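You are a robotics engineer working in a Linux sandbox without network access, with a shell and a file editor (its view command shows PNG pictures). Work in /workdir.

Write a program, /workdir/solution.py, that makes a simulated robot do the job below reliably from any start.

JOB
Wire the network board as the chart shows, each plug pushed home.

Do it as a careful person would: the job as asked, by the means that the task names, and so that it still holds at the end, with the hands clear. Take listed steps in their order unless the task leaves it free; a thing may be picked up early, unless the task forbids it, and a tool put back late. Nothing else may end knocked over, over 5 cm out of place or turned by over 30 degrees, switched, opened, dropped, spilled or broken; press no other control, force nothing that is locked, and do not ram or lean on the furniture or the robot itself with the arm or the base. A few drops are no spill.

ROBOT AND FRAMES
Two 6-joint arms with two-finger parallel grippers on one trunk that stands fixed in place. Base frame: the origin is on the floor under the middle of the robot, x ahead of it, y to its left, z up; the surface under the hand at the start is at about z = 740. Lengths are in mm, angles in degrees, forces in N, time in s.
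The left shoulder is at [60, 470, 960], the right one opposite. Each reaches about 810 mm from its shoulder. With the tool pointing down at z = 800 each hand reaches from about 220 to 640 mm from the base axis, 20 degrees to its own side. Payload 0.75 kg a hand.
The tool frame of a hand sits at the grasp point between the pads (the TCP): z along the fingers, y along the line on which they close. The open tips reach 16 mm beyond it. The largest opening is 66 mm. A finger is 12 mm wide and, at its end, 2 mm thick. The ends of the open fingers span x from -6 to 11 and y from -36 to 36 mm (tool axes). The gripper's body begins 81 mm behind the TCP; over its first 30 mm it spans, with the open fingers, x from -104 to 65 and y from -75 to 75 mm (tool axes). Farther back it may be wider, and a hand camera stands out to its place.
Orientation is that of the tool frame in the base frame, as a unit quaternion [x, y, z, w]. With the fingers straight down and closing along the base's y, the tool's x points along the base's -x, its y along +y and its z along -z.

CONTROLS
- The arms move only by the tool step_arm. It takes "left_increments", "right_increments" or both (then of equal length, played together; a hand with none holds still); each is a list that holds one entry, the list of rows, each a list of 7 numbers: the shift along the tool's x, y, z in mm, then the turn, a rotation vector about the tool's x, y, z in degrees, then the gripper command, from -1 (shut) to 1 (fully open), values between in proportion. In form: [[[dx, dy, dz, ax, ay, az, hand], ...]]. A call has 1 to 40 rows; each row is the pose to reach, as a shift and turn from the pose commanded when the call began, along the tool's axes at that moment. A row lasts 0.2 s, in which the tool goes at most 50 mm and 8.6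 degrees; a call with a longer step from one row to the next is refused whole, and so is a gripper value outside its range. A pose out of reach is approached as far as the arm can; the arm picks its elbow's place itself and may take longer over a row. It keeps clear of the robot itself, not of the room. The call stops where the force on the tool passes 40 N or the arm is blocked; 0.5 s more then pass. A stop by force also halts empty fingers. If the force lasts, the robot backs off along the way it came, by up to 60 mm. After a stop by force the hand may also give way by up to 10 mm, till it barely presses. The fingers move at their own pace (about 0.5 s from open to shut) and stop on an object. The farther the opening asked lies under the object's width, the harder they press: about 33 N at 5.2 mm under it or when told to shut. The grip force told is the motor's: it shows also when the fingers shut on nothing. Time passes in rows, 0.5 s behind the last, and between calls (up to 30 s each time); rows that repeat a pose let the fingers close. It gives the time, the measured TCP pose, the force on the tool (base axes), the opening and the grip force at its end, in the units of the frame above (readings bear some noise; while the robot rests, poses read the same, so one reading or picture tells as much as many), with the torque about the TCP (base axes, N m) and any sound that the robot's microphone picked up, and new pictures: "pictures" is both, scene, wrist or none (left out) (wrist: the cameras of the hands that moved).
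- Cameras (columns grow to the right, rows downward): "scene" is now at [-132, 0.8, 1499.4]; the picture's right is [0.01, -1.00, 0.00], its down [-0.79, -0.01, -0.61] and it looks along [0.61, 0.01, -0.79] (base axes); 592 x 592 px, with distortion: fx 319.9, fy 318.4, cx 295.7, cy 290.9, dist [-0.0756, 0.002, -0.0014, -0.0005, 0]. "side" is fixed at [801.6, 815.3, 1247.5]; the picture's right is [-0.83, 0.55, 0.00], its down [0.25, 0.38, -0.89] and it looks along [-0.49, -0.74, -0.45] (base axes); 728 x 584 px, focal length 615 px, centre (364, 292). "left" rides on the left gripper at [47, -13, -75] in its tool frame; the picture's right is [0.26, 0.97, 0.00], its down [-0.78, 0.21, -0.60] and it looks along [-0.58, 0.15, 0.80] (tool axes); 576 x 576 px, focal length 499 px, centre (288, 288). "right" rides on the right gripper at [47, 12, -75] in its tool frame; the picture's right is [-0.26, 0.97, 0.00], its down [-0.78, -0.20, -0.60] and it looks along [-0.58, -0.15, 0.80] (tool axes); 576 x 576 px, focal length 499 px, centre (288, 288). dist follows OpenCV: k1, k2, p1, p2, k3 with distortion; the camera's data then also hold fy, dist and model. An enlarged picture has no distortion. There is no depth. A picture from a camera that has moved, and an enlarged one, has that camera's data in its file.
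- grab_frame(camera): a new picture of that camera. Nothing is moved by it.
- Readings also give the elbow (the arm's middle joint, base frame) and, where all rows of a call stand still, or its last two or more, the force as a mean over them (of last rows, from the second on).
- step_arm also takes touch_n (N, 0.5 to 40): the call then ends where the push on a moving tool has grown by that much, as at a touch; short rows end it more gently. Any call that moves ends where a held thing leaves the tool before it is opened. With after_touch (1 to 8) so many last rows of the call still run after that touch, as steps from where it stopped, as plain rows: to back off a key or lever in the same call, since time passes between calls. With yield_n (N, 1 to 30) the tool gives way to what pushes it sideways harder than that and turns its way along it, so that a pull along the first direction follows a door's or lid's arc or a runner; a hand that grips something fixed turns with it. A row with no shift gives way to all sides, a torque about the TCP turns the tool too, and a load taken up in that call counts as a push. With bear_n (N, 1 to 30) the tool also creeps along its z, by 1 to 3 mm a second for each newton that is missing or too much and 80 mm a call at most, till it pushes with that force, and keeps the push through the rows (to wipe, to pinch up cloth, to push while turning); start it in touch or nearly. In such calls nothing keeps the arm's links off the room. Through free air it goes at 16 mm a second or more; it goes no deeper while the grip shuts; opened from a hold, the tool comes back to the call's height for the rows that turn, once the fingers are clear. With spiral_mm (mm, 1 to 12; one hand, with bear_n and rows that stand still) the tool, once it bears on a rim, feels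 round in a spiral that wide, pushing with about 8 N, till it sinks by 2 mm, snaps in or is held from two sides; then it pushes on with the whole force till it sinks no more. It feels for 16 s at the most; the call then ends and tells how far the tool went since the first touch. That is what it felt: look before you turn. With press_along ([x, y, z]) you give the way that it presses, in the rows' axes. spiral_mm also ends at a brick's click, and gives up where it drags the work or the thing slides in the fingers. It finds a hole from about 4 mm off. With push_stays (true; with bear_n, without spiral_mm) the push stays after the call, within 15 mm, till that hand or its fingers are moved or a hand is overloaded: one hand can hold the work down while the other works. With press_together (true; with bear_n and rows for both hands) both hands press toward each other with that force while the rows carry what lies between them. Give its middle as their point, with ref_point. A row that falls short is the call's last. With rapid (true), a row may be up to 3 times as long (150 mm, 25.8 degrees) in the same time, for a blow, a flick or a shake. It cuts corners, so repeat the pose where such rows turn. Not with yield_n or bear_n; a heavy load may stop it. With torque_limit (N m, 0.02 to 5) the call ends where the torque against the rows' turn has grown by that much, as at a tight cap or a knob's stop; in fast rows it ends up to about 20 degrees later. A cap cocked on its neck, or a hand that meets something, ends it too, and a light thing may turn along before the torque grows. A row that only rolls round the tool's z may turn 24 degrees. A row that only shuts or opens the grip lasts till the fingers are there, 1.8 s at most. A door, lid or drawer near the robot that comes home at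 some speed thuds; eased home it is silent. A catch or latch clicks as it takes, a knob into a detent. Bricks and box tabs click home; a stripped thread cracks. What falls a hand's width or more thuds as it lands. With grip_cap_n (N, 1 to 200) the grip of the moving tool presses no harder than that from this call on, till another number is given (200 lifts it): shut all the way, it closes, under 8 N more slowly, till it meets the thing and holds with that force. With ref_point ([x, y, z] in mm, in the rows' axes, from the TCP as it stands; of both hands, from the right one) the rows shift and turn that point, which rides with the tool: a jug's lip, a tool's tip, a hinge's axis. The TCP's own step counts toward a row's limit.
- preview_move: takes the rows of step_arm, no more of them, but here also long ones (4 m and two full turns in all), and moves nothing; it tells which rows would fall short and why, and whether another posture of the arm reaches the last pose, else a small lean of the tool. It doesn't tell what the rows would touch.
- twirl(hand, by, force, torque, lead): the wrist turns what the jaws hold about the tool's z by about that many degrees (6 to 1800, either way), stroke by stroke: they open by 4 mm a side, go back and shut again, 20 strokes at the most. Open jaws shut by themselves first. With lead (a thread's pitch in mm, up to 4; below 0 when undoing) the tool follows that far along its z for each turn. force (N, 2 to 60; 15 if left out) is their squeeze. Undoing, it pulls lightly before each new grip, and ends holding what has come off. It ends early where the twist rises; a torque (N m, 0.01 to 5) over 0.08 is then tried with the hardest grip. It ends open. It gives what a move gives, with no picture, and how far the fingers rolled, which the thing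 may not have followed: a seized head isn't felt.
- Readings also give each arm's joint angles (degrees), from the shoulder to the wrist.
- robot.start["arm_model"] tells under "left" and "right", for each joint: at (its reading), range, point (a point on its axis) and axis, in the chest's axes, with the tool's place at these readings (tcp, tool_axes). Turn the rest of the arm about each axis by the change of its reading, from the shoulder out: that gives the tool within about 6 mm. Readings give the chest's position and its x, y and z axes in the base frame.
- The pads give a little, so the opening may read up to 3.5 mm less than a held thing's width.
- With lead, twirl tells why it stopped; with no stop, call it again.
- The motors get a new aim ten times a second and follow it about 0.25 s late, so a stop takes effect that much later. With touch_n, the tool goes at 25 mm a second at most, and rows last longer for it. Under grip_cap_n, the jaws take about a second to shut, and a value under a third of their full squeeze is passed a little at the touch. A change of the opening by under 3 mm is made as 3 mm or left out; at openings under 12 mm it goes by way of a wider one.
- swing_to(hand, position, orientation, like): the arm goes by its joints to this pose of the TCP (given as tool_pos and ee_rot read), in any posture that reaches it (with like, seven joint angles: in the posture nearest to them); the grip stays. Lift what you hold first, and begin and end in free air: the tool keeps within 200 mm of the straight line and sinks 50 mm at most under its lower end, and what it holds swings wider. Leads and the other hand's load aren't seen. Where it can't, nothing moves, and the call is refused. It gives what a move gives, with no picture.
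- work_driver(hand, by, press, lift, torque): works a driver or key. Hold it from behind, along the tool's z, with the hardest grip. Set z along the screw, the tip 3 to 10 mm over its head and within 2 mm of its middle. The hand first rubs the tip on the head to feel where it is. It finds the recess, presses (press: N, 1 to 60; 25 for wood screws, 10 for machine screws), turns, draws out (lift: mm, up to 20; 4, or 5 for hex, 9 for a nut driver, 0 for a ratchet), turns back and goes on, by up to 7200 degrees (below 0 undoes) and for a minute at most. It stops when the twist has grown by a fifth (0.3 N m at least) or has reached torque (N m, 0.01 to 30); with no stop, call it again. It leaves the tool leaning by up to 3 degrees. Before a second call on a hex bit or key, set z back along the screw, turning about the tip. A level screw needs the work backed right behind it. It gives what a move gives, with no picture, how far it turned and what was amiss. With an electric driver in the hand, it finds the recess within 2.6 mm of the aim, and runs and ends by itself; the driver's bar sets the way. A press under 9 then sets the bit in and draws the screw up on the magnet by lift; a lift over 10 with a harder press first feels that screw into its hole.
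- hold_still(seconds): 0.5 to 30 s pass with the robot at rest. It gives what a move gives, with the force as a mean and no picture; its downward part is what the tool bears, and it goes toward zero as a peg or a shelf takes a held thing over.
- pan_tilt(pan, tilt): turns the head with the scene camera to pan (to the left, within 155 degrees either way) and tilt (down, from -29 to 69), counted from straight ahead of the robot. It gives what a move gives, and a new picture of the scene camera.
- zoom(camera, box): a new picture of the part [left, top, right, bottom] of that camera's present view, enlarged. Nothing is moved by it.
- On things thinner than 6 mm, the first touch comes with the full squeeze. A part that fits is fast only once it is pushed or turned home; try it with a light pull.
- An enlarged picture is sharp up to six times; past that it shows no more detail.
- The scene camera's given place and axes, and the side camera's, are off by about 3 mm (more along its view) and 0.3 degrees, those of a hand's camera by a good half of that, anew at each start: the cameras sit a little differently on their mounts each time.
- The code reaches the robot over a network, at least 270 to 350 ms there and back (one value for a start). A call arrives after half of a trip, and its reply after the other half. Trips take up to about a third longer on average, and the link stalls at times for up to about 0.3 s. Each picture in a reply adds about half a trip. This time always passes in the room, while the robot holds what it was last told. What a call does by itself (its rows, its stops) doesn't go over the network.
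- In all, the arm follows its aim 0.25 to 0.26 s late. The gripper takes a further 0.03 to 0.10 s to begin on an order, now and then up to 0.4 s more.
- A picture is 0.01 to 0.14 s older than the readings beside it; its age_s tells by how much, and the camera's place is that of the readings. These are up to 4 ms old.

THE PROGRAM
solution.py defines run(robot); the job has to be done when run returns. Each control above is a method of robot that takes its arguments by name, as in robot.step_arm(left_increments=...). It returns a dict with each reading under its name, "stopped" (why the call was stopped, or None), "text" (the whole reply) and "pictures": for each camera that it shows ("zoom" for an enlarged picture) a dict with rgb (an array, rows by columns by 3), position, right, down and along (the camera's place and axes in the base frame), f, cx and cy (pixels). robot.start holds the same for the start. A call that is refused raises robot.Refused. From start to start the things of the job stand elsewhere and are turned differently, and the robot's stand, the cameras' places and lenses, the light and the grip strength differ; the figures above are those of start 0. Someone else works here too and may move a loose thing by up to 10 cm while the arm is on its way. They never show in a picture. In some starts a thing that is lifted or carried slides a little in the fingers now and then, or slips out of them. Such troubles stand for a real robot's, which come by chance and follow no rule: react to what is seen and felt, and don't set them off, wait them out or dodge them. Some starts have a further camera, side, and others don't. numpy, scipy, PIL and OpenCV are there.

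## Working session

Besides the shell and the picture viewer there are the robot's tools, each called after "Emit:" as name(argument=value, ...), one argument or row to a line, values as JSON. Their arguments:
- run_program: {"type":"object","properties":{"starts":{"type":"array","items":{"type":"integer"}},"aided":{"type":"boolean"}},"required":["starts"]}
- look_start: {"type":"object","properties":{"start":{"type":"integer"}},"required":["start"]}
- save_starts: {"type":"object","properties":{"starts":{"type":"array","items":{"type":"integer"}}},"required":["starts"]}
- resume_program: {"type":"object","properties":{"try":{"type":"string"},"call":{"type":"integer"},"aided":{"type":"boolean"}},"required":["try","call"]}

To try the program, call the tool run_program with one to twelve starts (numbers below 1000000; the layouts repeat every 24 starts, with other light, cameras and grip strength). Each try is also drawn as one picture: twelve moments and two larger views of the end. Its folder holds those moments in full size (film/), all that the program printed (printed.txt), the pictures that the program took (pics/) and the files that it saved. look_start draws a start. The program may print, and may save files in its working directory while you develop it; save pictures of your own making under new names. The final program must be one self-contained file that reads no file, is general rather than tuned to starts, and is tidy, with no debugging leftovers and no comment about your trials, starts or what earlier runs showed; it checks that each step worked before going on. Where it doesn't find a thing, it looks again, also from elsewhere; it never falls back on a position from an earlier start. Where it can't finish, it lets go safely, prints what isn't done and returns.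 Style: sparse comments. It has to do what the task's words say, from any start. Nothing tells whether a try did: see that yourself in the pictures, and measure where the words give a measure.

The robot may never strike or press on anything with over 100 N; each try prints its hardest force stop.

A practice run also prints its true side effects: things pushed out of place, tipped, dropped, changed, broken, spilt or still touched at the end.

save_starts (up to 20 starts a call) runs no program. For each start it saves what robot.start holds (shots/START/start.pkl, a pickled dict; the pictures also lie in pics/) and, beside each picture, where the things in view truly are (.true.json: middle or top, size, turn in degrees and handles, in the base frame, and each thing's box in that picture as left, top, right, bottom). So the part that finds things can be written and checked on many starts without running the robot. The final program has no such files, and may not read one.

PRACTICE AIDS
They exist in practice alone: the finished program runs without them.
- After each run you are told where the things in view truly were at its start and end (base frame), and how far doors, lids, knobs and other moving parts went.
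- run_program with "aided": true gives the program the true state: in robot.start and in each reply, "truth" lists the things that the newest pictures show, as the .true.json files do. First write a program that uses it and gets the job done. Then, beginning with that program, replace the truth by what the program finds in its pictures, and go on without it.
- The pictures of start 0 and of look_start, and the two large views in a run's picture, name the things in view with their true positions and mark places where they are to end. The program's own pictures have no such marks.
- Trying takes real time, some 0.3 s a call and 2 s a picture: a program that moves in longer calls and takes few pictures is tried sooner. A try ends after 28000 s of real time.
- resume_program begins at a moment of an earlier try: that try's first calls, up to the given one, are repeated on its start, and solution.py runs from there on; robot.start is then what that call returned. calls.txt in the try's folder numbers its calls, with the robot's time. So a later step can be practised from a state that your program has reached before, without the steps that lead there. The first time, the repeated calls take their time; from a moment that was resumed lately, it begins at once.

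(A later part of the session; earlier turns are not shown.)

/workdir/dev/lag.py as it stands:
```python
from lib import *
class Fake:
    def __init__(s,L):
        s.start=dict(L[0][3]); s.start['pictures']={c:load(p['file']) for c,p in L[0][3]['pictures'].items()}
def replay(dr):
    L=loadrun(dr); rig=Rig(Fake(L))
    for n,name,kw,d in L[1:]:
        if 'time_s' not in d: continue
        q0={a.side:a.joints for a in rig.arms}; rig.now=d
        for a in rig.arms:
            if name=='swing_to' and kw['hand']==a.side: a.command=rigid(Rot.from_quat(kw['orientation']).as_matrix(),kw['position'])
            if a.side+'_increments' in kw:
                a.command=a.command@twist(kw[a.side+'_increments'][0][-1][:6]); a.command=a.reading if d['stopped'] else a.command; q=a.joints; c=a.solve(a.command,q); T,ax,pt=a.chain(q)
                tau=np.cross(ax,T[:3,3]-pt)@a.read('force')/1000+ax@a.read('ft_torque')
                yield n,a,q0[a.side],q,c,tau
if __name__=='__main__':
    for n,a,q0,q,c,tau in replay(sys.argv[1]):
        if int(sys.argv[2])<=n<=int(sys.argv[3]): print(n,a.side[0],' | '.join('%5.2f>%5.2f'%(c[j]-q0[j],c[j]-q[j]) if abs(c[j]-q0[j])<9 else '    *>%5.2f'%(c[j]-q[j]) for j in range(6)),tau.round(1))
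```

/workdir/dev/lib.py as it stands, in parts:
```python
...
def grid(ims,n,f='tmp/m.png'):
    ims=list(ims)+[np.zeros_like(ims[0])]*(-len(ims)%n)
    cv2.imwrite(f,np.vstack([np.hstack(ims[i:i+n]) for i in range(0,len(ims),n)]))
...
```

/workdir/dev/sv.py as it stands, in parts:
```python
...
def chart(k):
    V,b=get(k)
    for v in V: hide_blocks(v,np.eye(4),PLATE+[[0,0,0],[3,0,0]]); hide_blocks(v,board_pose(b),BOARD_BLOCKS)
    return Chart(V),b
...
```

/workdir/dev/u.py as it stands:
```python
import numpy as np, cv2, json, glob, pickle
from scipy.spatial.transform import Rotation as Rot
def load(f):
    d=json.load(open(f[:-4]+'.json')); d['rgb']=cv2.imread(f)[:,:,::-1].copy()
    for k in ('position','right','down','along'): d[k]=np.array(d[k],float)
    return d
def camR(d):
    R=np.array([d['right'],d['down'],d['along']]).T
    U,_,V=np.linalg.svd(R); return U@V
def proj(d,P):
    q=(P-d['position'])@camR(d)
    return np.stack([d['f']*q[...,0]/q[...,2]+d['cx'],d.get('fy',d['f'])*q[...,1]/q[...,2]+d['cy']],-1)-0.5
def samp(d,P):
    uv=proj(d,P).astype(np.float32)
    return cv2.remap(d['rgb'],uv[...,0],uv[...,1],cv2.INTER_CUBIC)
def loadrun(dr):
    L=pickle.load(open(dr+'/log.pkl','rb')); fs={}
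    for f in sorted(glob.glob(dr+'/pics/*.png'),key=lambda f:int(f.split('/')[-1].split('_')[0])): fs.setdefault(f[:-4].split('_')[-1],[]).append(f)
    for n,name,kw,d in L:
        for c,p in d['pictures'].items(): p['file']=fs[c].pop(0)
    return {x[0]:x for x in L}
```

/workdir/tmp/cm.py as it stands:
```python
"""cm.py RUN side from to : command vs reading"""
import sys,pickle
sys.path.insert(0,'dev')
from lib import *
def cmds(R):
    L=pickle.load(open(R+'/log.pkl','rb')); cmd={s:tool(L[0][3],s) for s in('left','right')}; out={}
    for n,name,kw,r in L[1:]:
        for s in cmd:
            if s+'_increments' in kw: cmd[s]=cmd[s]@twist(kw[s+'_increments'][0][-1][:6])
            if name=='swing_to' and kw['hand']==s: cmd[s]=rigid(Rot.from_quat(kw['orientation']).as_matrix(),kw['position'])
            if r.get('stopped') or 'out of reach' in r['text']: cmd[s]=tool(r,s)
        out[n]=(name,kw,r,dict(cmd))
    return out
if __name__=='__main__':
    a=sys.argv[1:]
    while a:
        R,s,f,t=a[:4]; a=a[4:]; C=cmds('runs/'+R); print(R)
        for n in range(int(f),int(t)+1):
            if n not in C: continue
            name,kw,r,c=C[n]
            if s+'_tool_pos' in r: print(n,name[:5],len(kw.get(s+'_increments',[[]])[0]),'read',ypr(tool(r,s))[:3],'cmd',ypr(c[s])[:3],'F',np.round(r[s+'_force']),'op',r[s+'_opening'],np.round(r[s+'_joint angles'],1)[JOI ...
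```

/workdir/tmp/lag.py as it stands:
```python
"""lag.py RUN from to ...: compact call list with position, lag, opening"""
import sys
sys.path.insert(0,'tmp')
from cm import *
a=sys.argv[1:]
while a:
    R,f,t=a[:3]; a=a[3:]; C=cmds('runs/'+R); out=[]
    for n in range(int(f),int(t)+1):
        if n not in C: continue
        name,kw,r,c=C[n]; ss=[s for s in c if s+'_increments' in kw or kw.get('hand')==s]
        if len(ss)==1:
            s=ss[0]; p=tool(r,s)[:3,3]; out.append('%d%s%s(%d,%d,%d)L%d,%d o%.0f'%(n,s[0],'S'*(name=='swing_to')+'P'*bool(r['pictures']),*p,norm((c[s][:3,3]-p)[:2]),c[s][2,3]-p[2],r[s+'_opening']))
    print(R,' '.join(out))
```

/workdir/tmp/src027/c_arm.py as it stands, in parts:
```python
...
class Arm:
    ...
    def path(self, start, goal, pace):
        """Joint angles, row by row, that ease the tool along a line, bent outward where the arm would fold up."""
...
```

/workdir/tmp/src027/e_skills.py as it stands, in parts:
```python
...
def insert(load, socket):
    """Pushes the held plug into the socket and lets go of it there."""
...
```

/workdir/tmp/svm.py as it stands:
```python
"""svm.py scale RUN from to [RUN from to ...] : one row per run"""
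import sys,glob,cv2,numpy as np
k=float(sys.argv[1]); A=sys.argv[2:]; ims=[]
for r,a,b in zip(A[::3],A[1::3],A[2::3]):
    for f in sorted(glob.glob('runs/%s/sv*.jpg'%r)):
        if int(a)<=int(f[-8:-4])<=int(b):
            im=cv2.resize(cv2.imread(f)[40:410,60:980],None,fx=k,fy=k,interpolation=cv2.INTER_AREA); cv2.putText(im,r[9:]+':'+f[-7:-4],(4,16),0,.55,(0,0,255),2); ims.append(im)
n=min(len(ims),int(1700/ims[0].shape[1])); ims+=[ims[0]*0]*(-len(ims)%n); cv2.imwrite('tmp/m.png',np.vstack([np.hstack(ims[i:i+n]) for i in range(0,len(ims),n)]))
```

```bash
cd /workdir && tmp/rg 027_start145 341 783 "=====|free|rest at|snag|SETB|heard|rolled|survey" 170; python tmp/svm.py 0.6 027_start156 451 776 027_start150 618 679 027_start150 808 840
```

```text
[341] survey [0, 3, 6, 7, 8, 10] [] blu c-2 417,294,75 441,289,85 | yel c1 345,373,95 387,378,90 | gre c-5 277,323,125 241,296,130
[341] ===== 5 plug in left 60.5 0 [270 333 125.] [5, 11, 'left', 10, 0]
[349] free True False [(430.0, 323.0, 855.0)]
[369] rolled -33.08 -56.92 [0, 90, 66.3997901803032, 31.771443379647014, -66.3997901803032, -31.771443379647014]
[403] >> heard: snap
[418] survey [0, 3, 5, 6, 7, 8, 10] [] blu c12 441,289,85 419,294,80 | yel c39 375,369,105 391,376,95 | gre c10 #5 232,297,130
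[418] ===== 11 tow 70.5 0 [224 306 130.] ['left', 30, 8, 'right', 0]
[418] rest at [308 15 747 50 0 0.]
[426] free True False [array([386.35, 481.92, 944.2 ])]
[463] survey [0, 3, 5, 6, 7, 8, 10] [] blu c6 442,290,90 417,295,65 | yel c5 380,369,90 413,376,85 | gre c27 #5 288,9,70
[463] ===== 4 plug in left 66.7 0 [414 388 85.] [4, 9, 'left', 30, 0]
[471] free True False [(430.0, 376.0, 855.0)]
[497] >> heard: snap
[512] survey [0, 3, 4, 5, 6, 7, 8, 10] [] blu c21 442,293,90 467,269,50 | yel c37 #4 387,363,95 | gre c23 #5 290,30,90
[512] ===== 9 tow -7.6 0 [386 375 95.] ['left', 30, 0, 'right', 0]
[512] rest at [356 0 747 30 0 0.]
[518] free True True [array([388.46, 523.88, 944.2 ])]
[557] survey [0, 3, 4, 5, 6, 7, 8, 10] [] blu c23 450,320,85 485,260,29 | yel c27 #4 373,12,25 | gre c45 #5 298,160,-5
[557] ===== 9 plug in right 72.01 0 [384 17 25.] [9, 4, 'right', 30, 0]
[565] free False False []
[575] rolled 0.36 89.64 [0]
[609] >> heard: snap
[624] survey [0, 3, 4, 5, 6, 7, 8, 9, 10] [] blu c18 445,308,80 459,203,35 | gre c35 #5 282,149,-24
[624] ===== 11 pull 0.76 0 [293 144 -25.] ['left', 0, 0, 'right']
[624] rest at [296 -30 747 -5 0 0.]
[632] free False True []
[651] survey [0, 3, 4, 5, 6, 7, 8, 9, 10] [] blu c9 444,305,80 456,194,35 | gre c45 #5 284,7,45
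[651] ===== 11 plug in right -7.75 0 [292 16 45.] [11, 5, 'right', 20, 0]
[659] free False True []
[669] rolled 89.96 0.04 [90]
[689] rolled -89.47 -0.53 [0, 90, 82.07043191905754, 16.100801640892662, -82.07043191905754, -16.100801640892662]
[760] SETBACK the plug has slipped too far in the fingers
[764] rest at [392 -90 747 70 0 0.]
[783] survey [0, 3, 4, 5, 6, 7, 8, 9, 10] [] blu c14 435,284,90 487,140,29 | gre c17 #5 388,-108,80
[783] ===== 11 drag 1 0 [390 -96 80.] ['right']
```

View /workdir/tmp/m.png

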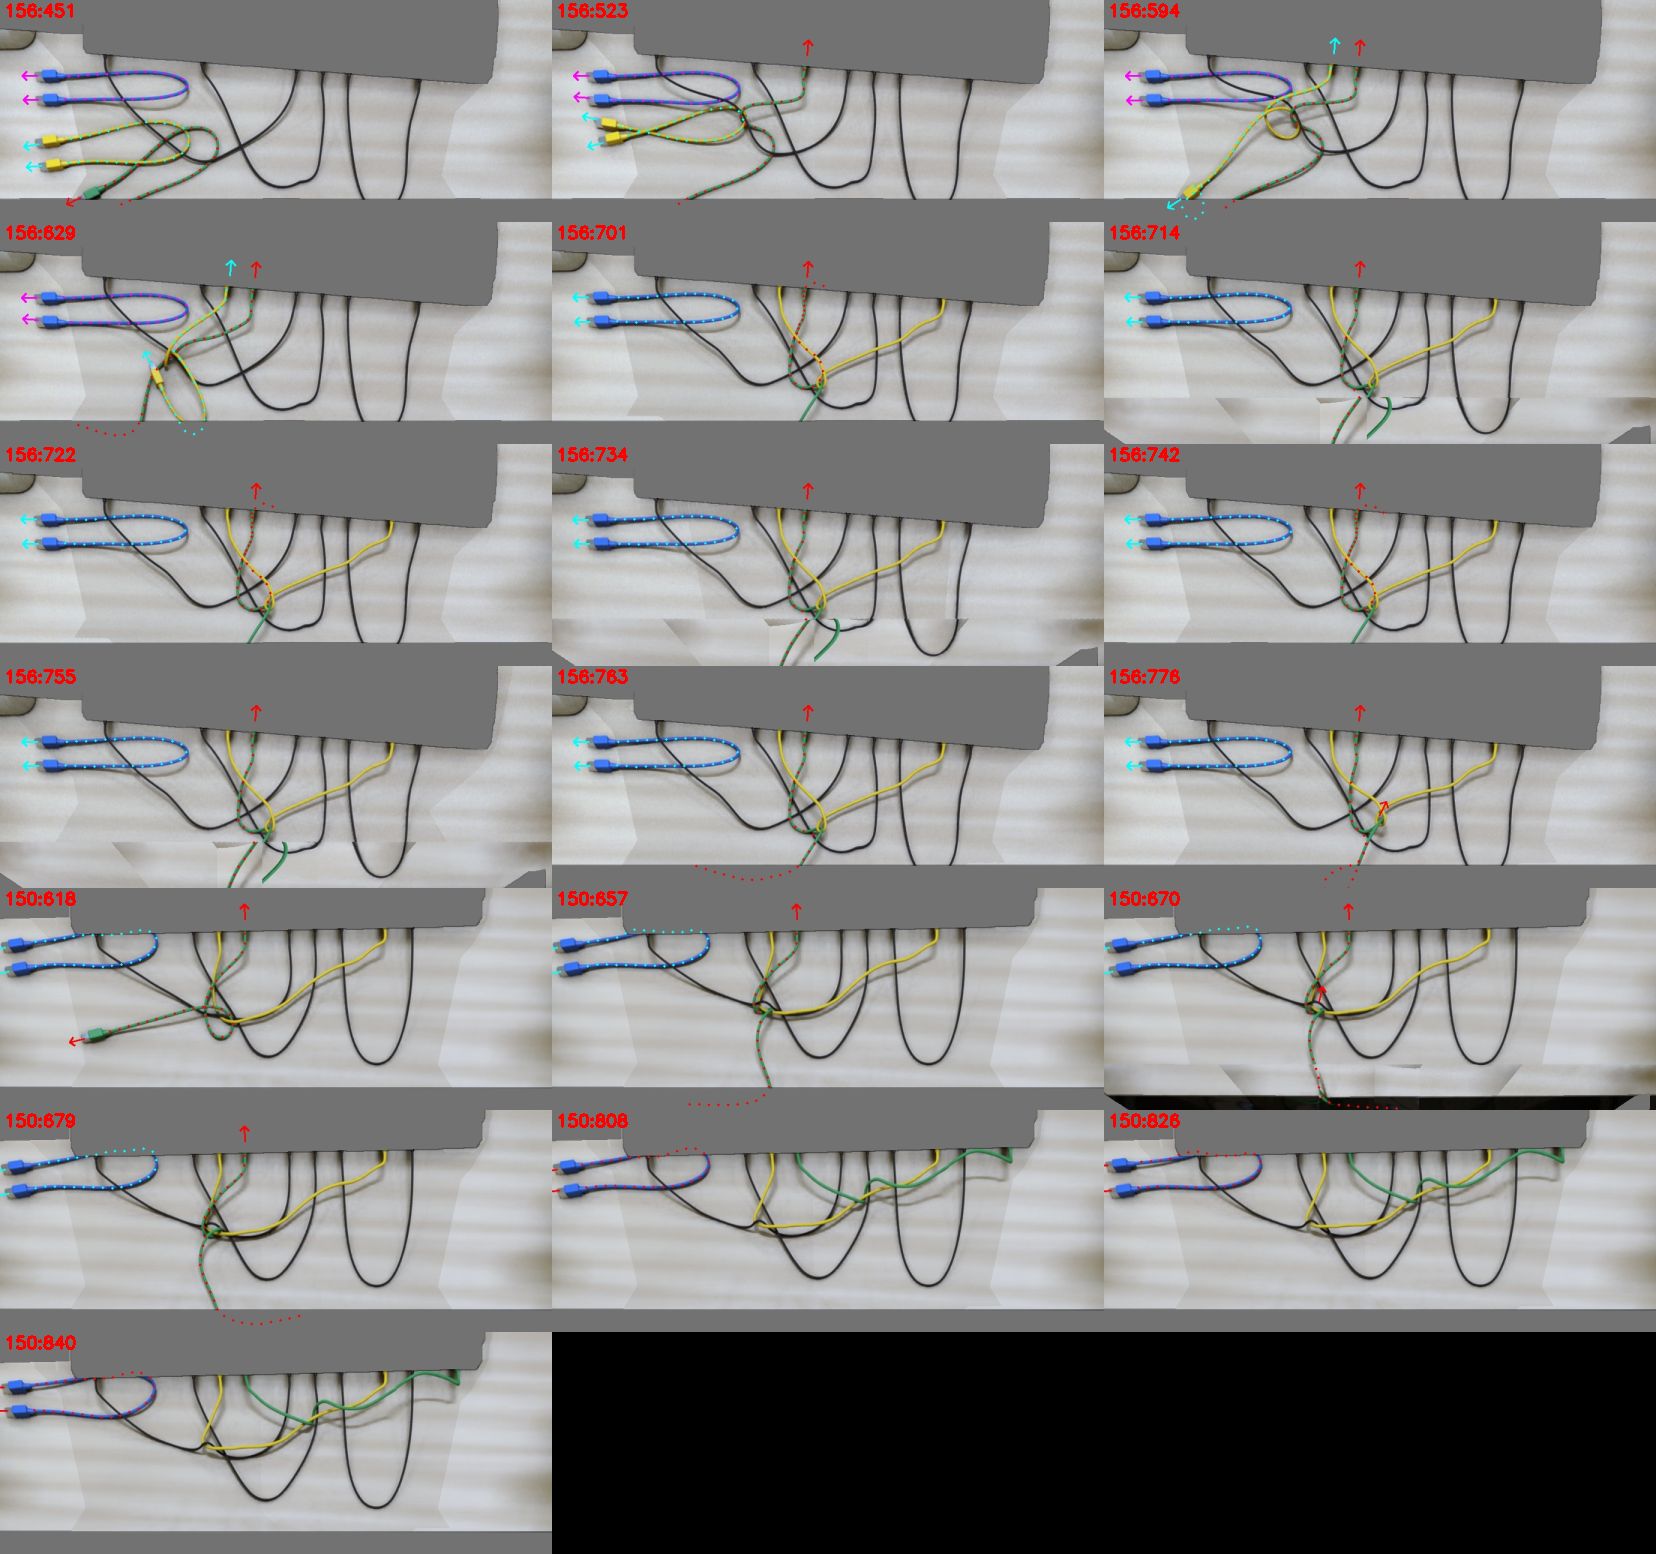

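```bash
cd /workdir
grep -n -A2 "^WIRES" tmp/src023/g_job.py; python tmp/st.py 023_start50 023_start51 023_start52 023_start54 023_start58 023_start59 023_start62 023_start63 023_start65 | cut -c1-700; ls runs/027_start158/film; cat tmp/mp.py
```

```text
8:WIRES = {("black", 3, 7): 0, ("green", 5, 11): 12, ("yellow", 4, 9): 12, ("blue", 1, 2): 40,
9-         ("black", 0, 6): 66, ("black", 8, 10): 80}
10-HEAD_ANGLES = ((0, 52), (0, 52), (5, 56), (-5, 47))
## 023_start50 | 17:7plugR s8 | 58:3tow | 83:3plugL s14 | 126:11tow | 157:5plugL s12 | 198:11plugR s12 | 238:9pull | 264:4plugL s14 | 309:4look | 322:9plugR s12 | 389:2plugL s12 | 459:1plugL s14 | 497:6plugR s8 | 539:0tow | 563:0plugL s12 | 608:10plugR s12 | 647:8look | 660:8plugR s14
## 023_start51 | 17:7plugR s8 | 58:3tow | 87:3plugL s14 | 134:11tow | 163:5plugL s14 | 230:11plugR s14 | 294:9tow | 321:4plugL s14 | 388:4look | 401:9plugR !fingers do not hold plug's | 448:9plugR !socket is not seen | 523:9pull | 545:9plugR s14 | 586:2plugL s12 | 658:1plugL s12 | 695:6plugR s8 | 734:0tow | 761:0plugL s12 | 804:10plugR s12 | 855:8plugR s12
## 023_start52 | 17:7plugR s8 | 57:3tow | 81:3plugL s14 | 123:11tow | 151:5plugL s16 | 219:11plugR s12 | 287:4look | 300:9tow | 328:4plugL s12 | 394:9plugR s12 | 458:2plugL s12 | 525:1plugL s12 | 592:6plugR s8 | 632:0tow | 657:0plugL s12 | 700:8plugR s12 | 739:10pull B(-72,-112,8.8) | 770:10plugR !plug does not lie as it wa | 782:10plugR !plug is not seen in finger | 819:10tow | 842:10plugR s12
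## 023_start54 | 17:7plugR s12 B(-2,0,-0.7) | 66:3tow | 92:3plugL s14 | 131:11tow | 160:5plugL s14 | 224:11plugR s14 | 267:4tow | 294:4plugL s12 | 357:9plugR s14 | 400:2tow | 422:2plugL s14 | 490:1plugL !plug does not lie as it wa | 499:1plugL s12 | 563:6plugR !socket is not seen | 609:6plugR s12 | 651:0plugL s14 | 696:10plugR s8 | 737:8plugR s12 B(7,1,0.2)
## 023_start58 | 17:7plugR s12 | 70:3tow | 100:3plugL s14 | 142:11tow | 171:5plugL s12 | 236:11plugR s14 | 301:9tow | 329:4plugL s14 | 369:9plugR !other hand missed plug's n | 410:9plugR !plug does not lie as it wa | 421:9drag !fingers missed cable | 433:9pull !plug does not lie as it wa | 442:9plugR !fingers do not hold plug's | 485:9pull !fingers missed cable | 502:9drag !fingers missed cable | 514:9pull !fingers missed cable | 532:9tow | 554:9drag !fingers missed cable | 566:9plugR s12 | 628:2plugL s14 | 698:1plugL s14 | 771:6plugR s8 | 813:0tow | 840:0plugL s8 | 884:8plugL s8 | 921:10tow !lead has caught on somethi
## 023_start59 | 17:7plugR s8 | 58:3tow | 92:3plugL s8 | 132:11tow | 162:5plugR s12 | 224:5look | 237:11plugR s14 | 286:9tow | 315:4plugL s14 | 381:9plugR s12 | 447:2plugL s12 | 512:1plugL s12 | 579:6plugR s12 | 620:0look | 633:0drag | 656:0tow | 686:0plugL s14 | 729:8look | 742:8tow !plug is not where it was s | 750:10plugR !lead has caught on somethi B(-1,-3,0.3) | 779:10drag | 798:8look | 810:10pull !lead has caught on somethi B(-6,-24,1.9) | 833:10drag !lead has caught on somethi B(-10,-9,2.4) | 857:8look | 870:8look | 883:8look | 896:8look | 908:8look | 921:8look | 934:8look | 947:8look | 960:8look | 973:8look | 986:8look | 999:8look | 1011:8look | 1024:8look | 1037:8look | 1050:8look |
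## 023_start62 | 17:7plugR !socket is not seen | 57:7plugR s8 | 94:3tow | 118:3plugL s8 | 157:9tow | 189:4plugL s12 | 255:9plugR s14 | 318:11tow | 347:5plugL s12 | 411:11plugR s12 | 476:2plugL s12 | 547:1plugL s12 | 587:6plugR s8 | 626:0tow | 653:0plugL s12 | 698:10plugR s12 | 739:8plugR s12
## 023_start63 | 17:7plugR s12 | 56:3tow | 81:3plugL s12 | 120:5look | 133:11tow | 165:5look | 177:5plugL s12 | 244:11plugR s12 | 312:4look | 325:9tow | 352:4plugL s12 | 400:9plugR s12 | 464:2plugL s12 | 528:1plugL s12 | 592:6plugR s12 | 638:0tow | 663:0plugL s12 | 705:10plugR s12 | 748:8plugR s12
## 023_start65 | 17:7plugR s8 | 57:3tow | 88:3plugL s12 | 128:11tow | 156:5look | 169:5plugL s12 | 234:11plugR s16 | 278:4pull !fingers missed cable | 296:4plugL s12 | 362:9plugR s12 | 406:2plugL s14 | 478:1plugL s14 | 518:6plugR s12 | 559:0tow | 583:0plugL s8 | 624:10plugR s12 | 664:8plugR s8
00_0s.png
01_57s.png
02_132s.png
03_248s.png
04_379s.png
05_572s.png
06_799s.png
07_939s.png
08_1116s.png
09_1376s.png
10_1651s.png
11_1774s.png
"""mp.py scale cols files... -> tmp/m.png"""
import sys,cv2,numpy as np
k=float(sys.argv[1]); n=int(sys.argv[2]); ims=[]
for f in sys.argv[3:]:
    im=cv2.imread(f); im=cv2.resize(im,None,fx=k,fy=k,interpolation=cv2.INTER_AREA) if not ims else cv2.resize(im,ims[0].shape[1::-1],interpolation=cv2.INTER_AREA)
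    cv2.putText(im,f.split('/')[-1][:-4],(4,16),0,.5,(0,0,255),2); ims.append(im)
ims+=[ims[0]*0]*(-len(ims)%n); cv2.imwrite('tmp/m.png',np.vstack([np.hstack(ims[i:i+n]) for i in range(0,len(ims),n)]))
```

```bash
cd /workdir
python tmp/lag.py 027_start147 423 441 | fold -w 200; ls runs/027_start147/pics | awk -F_ '$1>=417 && $1<=441' | tr '\n' ' '
```

```text
027_start147 423l(366,271,796)L3,5 o12 424lP(366,271,808)L4,6 o12 425l(365,272,830)L4,5 o12 426l(390,274,839)L4,0 o12 427l(412,275,847)L5,0 o12 428l(428,276,854)L5,0 o12 429l(429,252,856)L2,0 o12 430l
(436,246,856)L19,3 o12 431l(429,251,854)L2,6 o12 432l(399,262,843)L2,5 o12 433l(371,272,837)L2,3 o12 434l(367,273,802)L3,-4 o12 435l(366,273,776)L1,-1 o12 436l(369,272,765)L1,-1 o12 437l(367,273,766)L
3,-1 o12 438l(367,274,765)L3,-1 o28 439l(366,274,823)L3,5 o28 440l(368,279,861)L7,8 o28 441l(316,435,996)L1,3 o28
419_left.json 419_left.png 420_left.json 420_left.png 432_left.json 432_left.png 435_left.json 435_left.png 436_left.json 436_left.png 437_left.json 437_left.png 
```

```bash
cd /workdir && python - <<'E'
import sys; sys.path.insert(0,'dev')
from lib import *
L=loadrun('runs/027_start147'); ims=[]
for k in range(416,447):
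    r=L[k][3]
    print(k,L[k][1],np.round(r.get('left_tool_pos',0)),np.round(r.get('left_force',0)),[p['file'].split('/')[-1] for p in r.get('pictures',{}).values()], np.round(r.get('left_joint angles',0)) if k in (428,429,430,438,439,440) else '')
E
ls runs/027_start147/film
```

```text
416 zoom 0 0 ['462_zoom.png'] 
417 step_arm [357. 248. 802.] [ 1. -0.  2.] ['463_left.png'] 
418 step_arm [365. 270. 776.] [-0. -0.  1.] ['464_left.png'] 
419 step_arm [365. 274. 761.] [ 0. -0.  4.] [] 
420 step_arm [365. 274. 761.] [-1.  1.  4.] [] 
421 step_arm [365. 274. 760.] [-4.  2.  6.] [] 
422 step_arm [367. 274. 761.] [-3.  1.  5.] [] 
423 step_arm [367. 272. 796.] [ 1. -1. -4.] [] 
424 step_arm [366. 272. 808.] [-0.  0. -5.] ['470_left.png'] 
425 step_arm [366. 273. 830.] [ 2.  1. -4.] [] 
426 step_arm [391. 274. 840.] [-4.  4.  0.] [] 
427 step_arm [412. 275. 847.] [-5.  4.  1.] [] 
428 step_arm [429. 276. 855.] [-4.  2. -0.] [] [ 40.  30.   0.  93. -29.  74. 127.]
429 step_arm [429. 253. 857.] [-4.  4. -0.] [] [ 40.  30.   0.  90. -22.  73. 102.]
430 step_arm [436. 247. 856.] [-2. 10. -4.] [] [ 38.  31.   0.  88. -17.  72.  79.]
431 step_arm [430. 251. 855.] [ 6. -4. -3.] [] 
432 step_arm [399. 262. 844.] [ 5. -5. -2.] [] 
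433 step_arm [371. 272. 838.] [ 5. -4. -3.] [] 
434 step_arm [367. 273. 802.] [ 1. -0.  2.] [] 
435 step_arm [367. 274. 776.] [-2.  3.  2.] [] 
436 step_arm [369. 273. 766.] [-2.  3.  2.] [] 
437 step_arm [368. 274. 766.] [-2.  2.  1.] [] 
438 step_arm [367. 274. 765.] [-1.  1.  2.] [] [ 46.  35.   0. 106. -30.  60. 141.]
439 step_arm [366. 274. 824.] [ 0.  0. -3.] [] [ 46.  27.   0. 106. -28.  67. 137.]
440 step_arm [368. 280. 862.] [ 3.  2. -7.] [] [ 46.  22.   0. 105. -28.  73. 134.]
441 step_arm [317. 436. 996.] [ 4. -2. -0.] [] 
442 pan_tilt [317. 436. 996.] [ 4. -2.  0.] ['489_scene.png'] 
443 zoom 0 0 ['490_zoom.png'] 
444 zoom 0 0 ['491_zoom.png'] 
445 zoom 0 0 ['492_zoom.png'] 
446 zoom 0 0 ['493_zoom.png'] 
00_0s.png
01_104s.png
02_218s.png
03_529s.png
04_796s.png
05_1052s.png
06_1332s.png
07_1667s.png
08_1848s.png
09_2008s.png
10_2132s.png
11_2233s.png
```

```bash
cd /workdir; P=runs/027_start147/pics; python tmp/mp.py 0.8 3 $P/463_left.png $P/464_left.png $P/470_left.png $P/459_zoom.png $P/490_zoom.png $P/491_zoom.png
```

```text
(no output)
```

View /workdir/tmp/m.png

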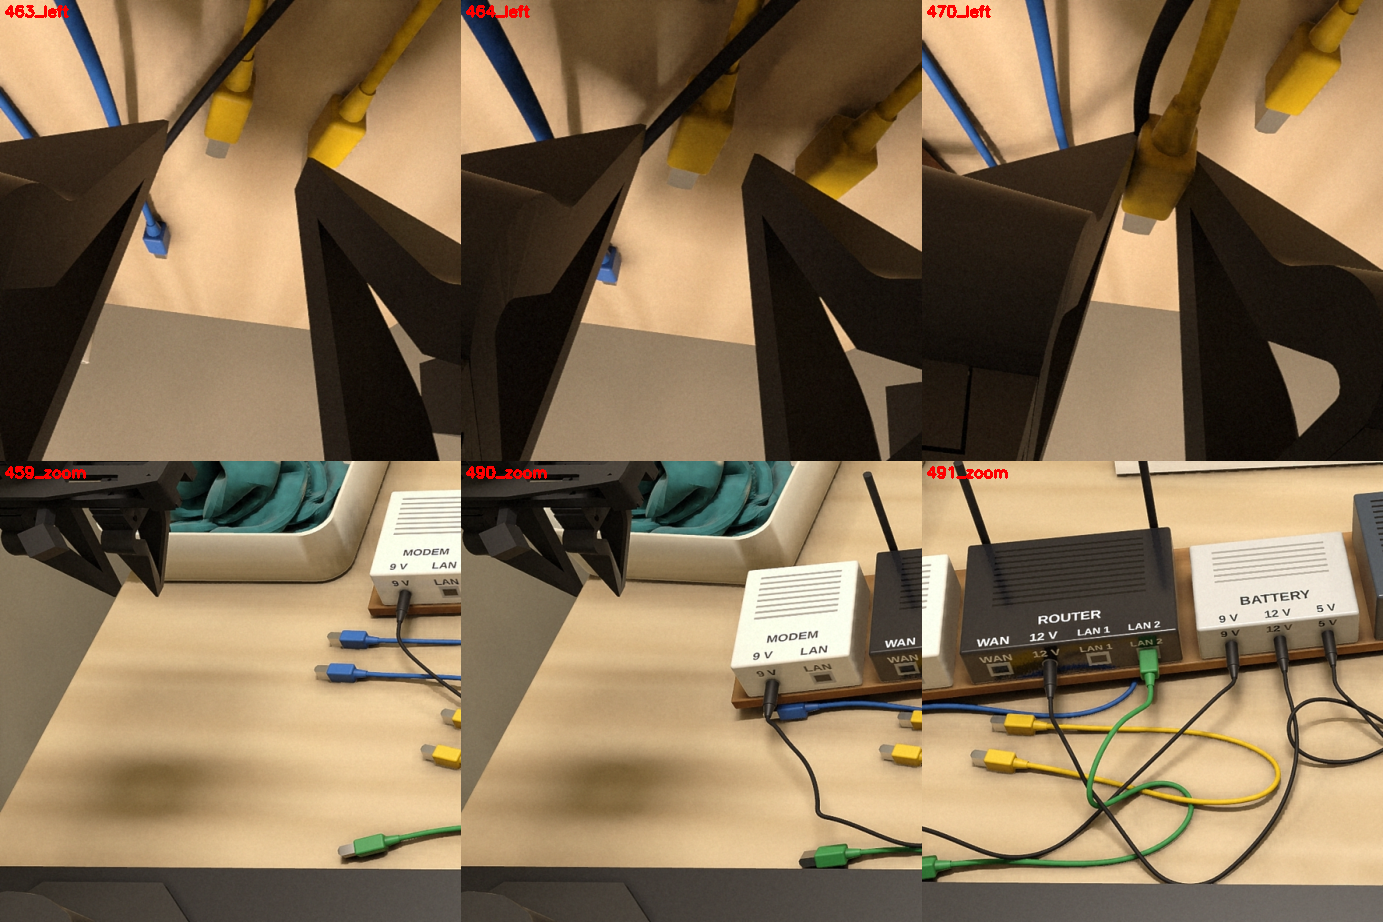

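```bash
cd /workdir; python tmp/mp.py 0.7 4 $(for s in 144 145 150 155 156 158 161 164; do ls runs/027_start$s/pics/*_scene.png | sed -n 2p; done; for s in 127 140 141 142; do ls runs/025_start$s/pics/*_scene.png | sed -n 2p; done); for r in runs/027_start1[45]*; do grep -A12 -E "===== [03] tow" $r/log.txt | grep -E "rest at|===== [03] plug" | sed -E 's/^\[[^]]*\]//; s/  +/ /g; s/plug in [a-z]* [-0-9.]* [0-9]//; s/\] \[.*//; s/ 747\.| 745\.[0-9]| 0\. 0\. ?\]//g' | tr '\n' ' '; echo; done
```

```text
 rest at [356. 150. 55.  ===== 0  [352. 151. 55. 
 rest at [296. 135. 75.  ===== 0  [294. 133. 75. 
 rest at [308. 60. 35.  ===== 0  [305. 64. 40.  rest at [284. 165. 95.  ===== 3  [286. 161. 90. 
 rest at [392. 120. 35.  ===== 0  [394. 126. 40.  rest at [356. 45. 35.  ===== 3  [349. 46. 55. 
 rest at [260. 195. 95.  ===== 0  [257. 193. 95.  rest at [296. 180. 75.  ===== 3  [292. 176. 80. 
 rest at [320. 135. 75.  ===== 0  [319. 136. 75.  rest at [308. 135. 75.  ===== 3  [307. 130. 80. 
 rest at [320. 30. 35.  ===== 0  [317. 28. 35.  rest at [392. 75. 35.  ===== 3  [390. 72. 45. 

 rest at [368. 120. 35.  ===== 0  [369. 120. 40.  rest at [296. 105. 75.  ===== 3  [294. 104. 80. 
```

View /workdir/tmp/m.png

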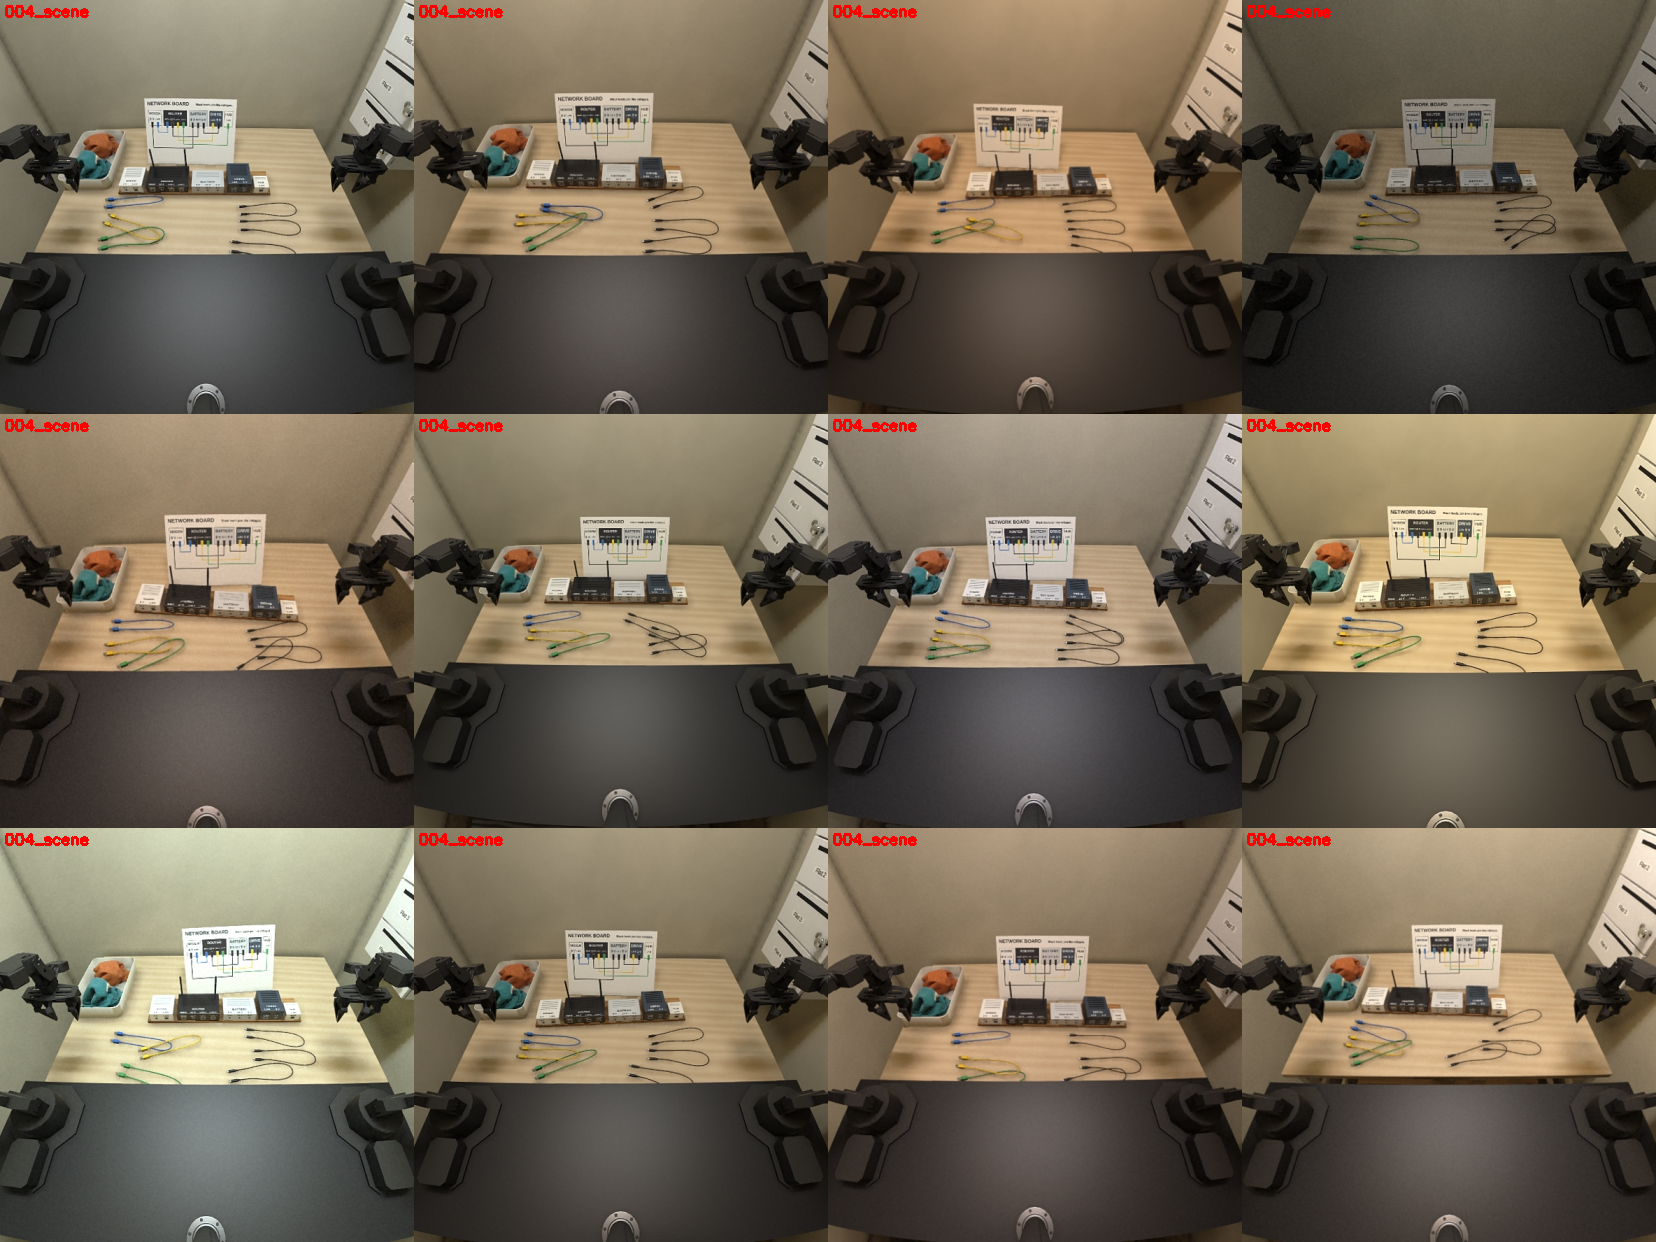

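```bash
cd /workdir
python tmp/svm.py 0.46 025_start123 336 707 025_start129 320 710 025_start142 399 760 027_start144 358 740 027_start161 354 786
```

```text
(no output)
```

View /workdir/tmp/m.png

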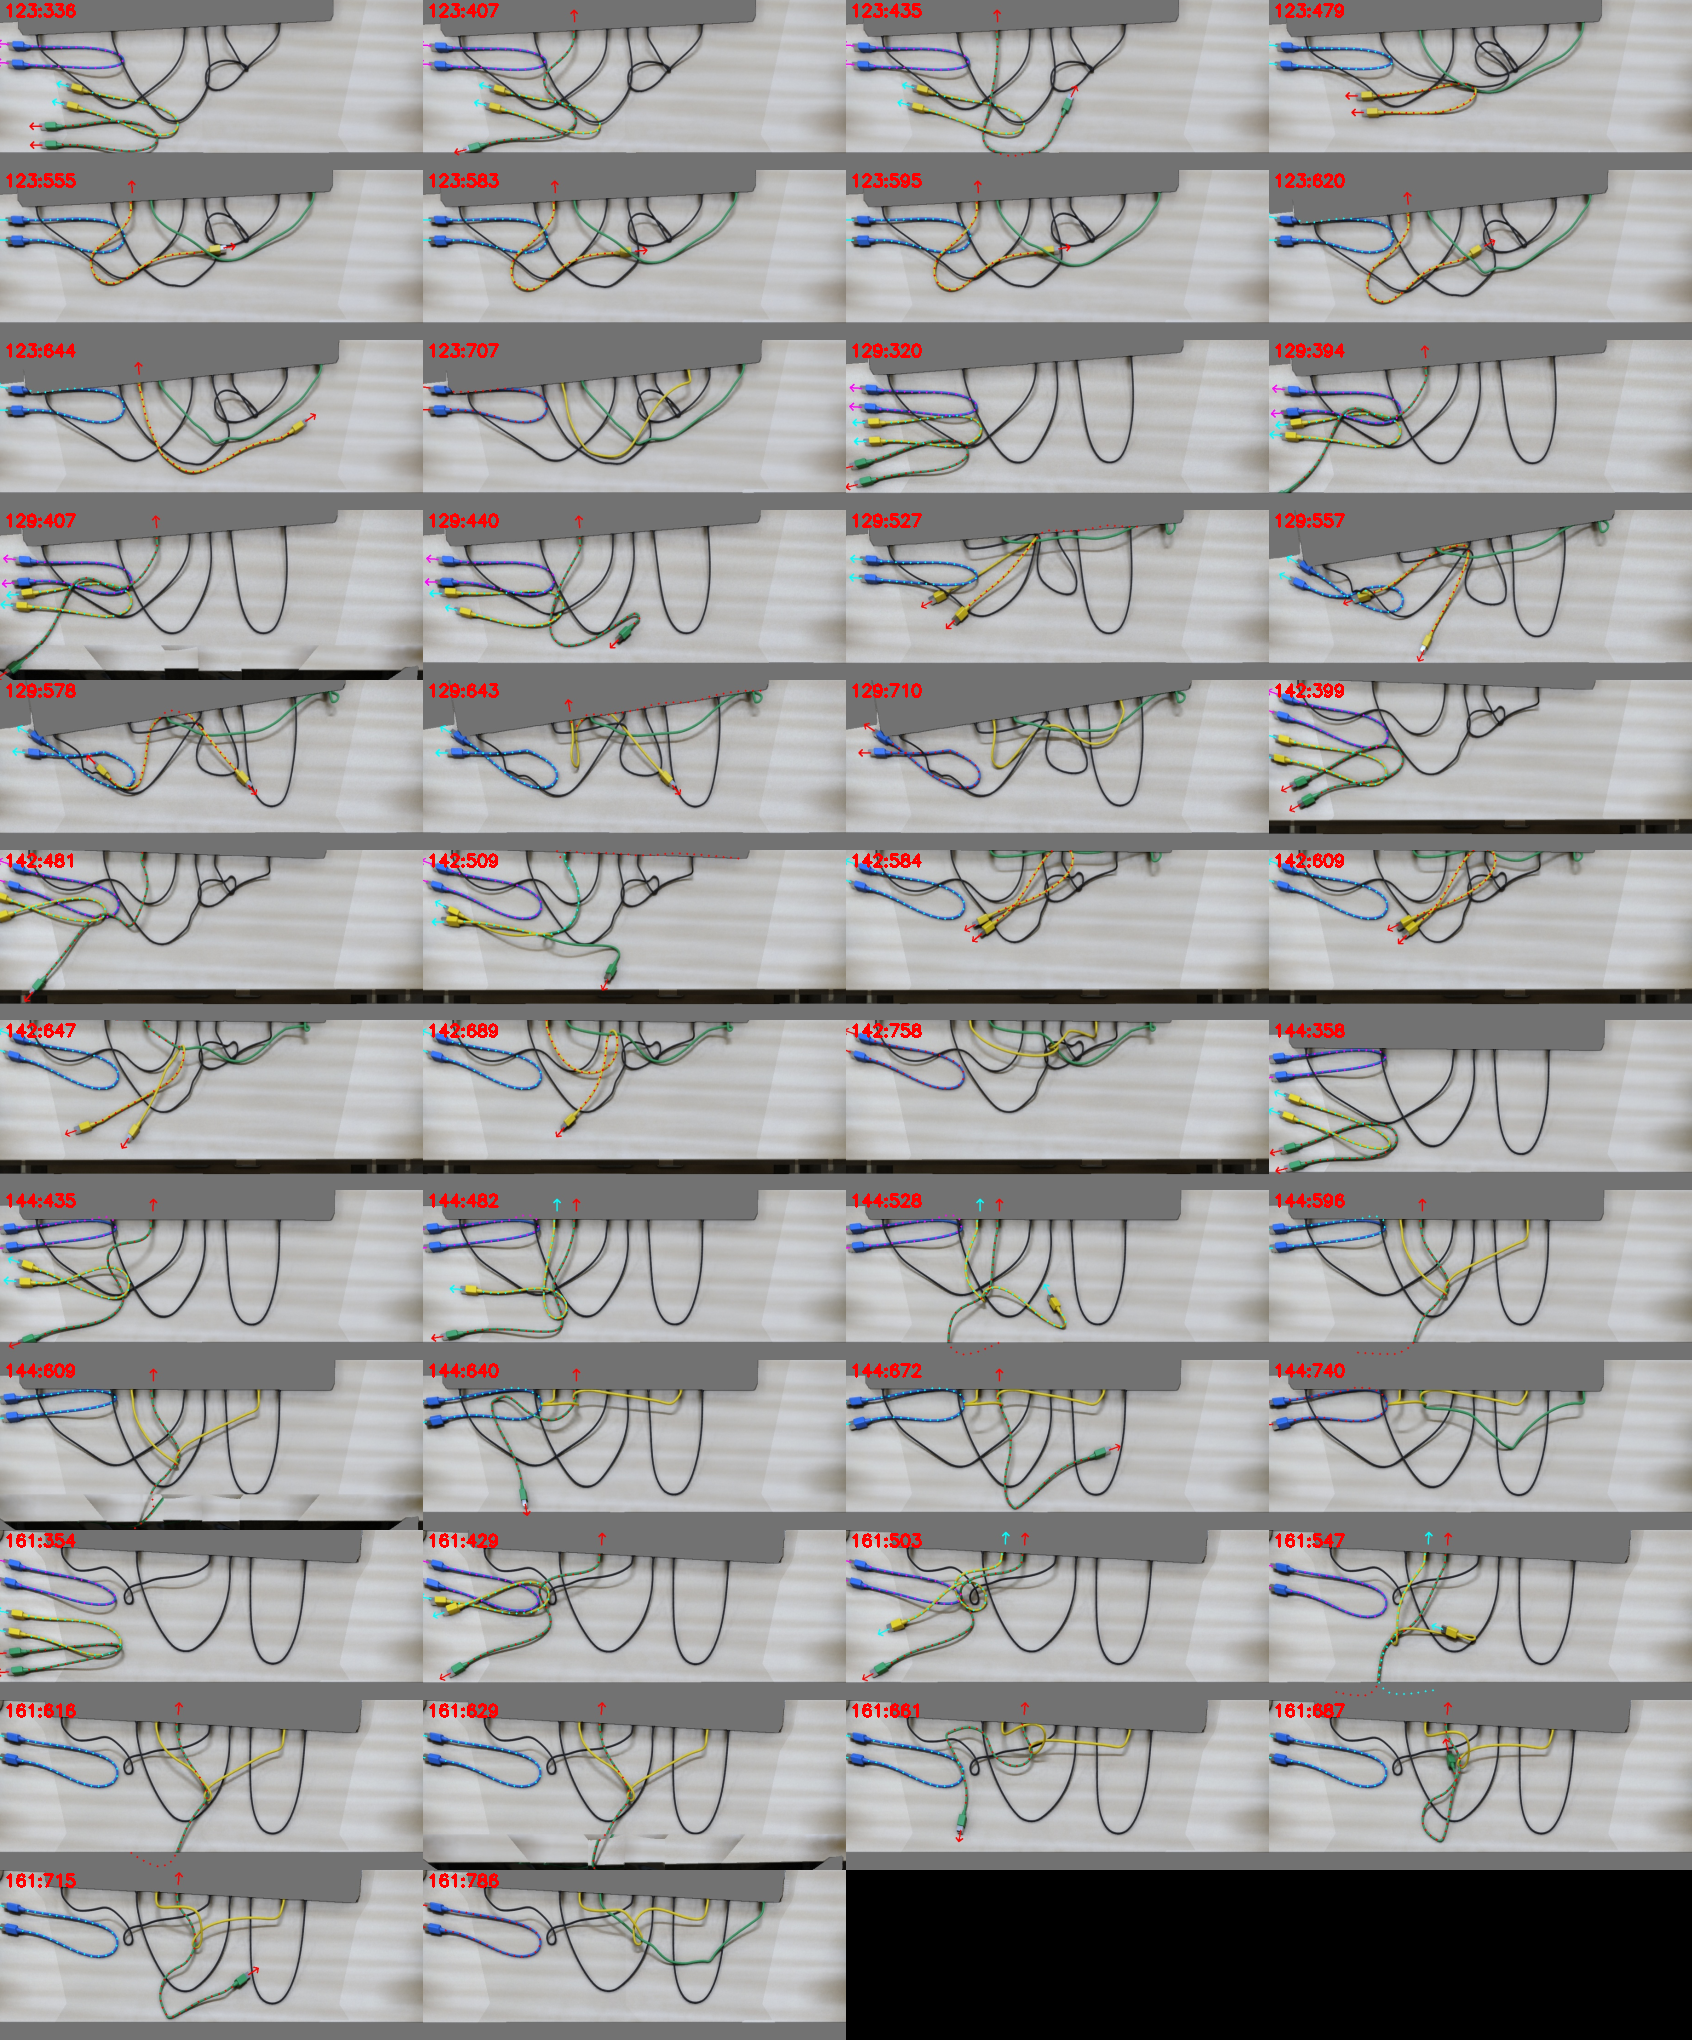

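```bash
cd /workdir
cat > tmp/x3.py <<'E'
import sys; sys.path.insert(0,'dev')
from sv import *
ims=[]
for k in range(24):
    C,b=chart(k); im=np.uint8(np.clip(C.colours[100:410,650:1100][::-1,::-1,::-1]*190,0,255)).copy(); im=cv2.resize(im,None,fx=.92,fy=.92,interpolation=cv2.INTER_AREA)
    cv2.putText(im,str(k),(370,20),0,.7,(0,0,255),2); ims.append(im)
grid(ims,4)
E
cat dev/sv.py | head -30; python tmp/x3.py
```

```text
from lib import *
import os
def sets():
    out=[]
    for d in sorted(glob.glob('runs/005_*')+glob.glob('runs/018_*'),key=lambda d:int(d.split('start')[1])%24):
        fs=sorted(glob.glob(d+'/pics/*zoom.png'))
        out.append((int(d.split('start')[1])%24,d,fs[:-1] if '005_s' in d else fs))
    return out
def get(k):
    n,d,fs=sets()[k]; V=[View(load(f)) for f in fs]; c=f'tmp/board{n}.npy'
    if not os.path.exists(c): np.save(c,find_board(V)[0])
    return V,np.load(c)
if __name__=='__main__':
    ims=[]
    for k in map(int,sys.argv[1:]):
        V,b=get(k); c,ok=colours_at(V,MAP_POINTS); ims.append(c[70:520,100:1200][::-1,::-1,::-1].clip(0,255).astype(np.uint8))
    grid([cv2.resize(i,None,fx=.5,fy=.5,interpolation=cv2.INTER_AREA) for i in ims],3)
def chart(k):
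    V,b=get(k)
    for v in V: hide_blocks(v,np.eye(4),PLATE+[[0,0,0],[3,0,0]]); hide_blocks(v,board_pose(b),BOARD_BLOCKS)
    return Chart(V),b
def paint(C,leads,k=.6):
    im=np.ascontiguousarray(colours_at(C.views,MAP_POINTS)[0][:,:,::-1].clip(0,255).astype(np.uint8)); px=lambda p:np.int32(np.rint((np.asarray(p)[...,:2]-MAP_CORNER)[...,::-1]))
    for l,c in zip(leads,[(0,0,255),(255,255,0),(255,0,255)]*2):
        if len(l[0].cable): cv2.polylines(im,[px(l[0].cable)],False,c,2)
        for p in l: cv2.arrowedLine(im,px(p.middle).tolist(),px(carry(p.pose,(25,0,0))).tolist(),c,2,tipLength=.4)
    return cv2.resize(im[70:480,110:1120][::-1,::-1],None,fx=k,fy=k,interpolation=cv2.INTER_AREA)
```

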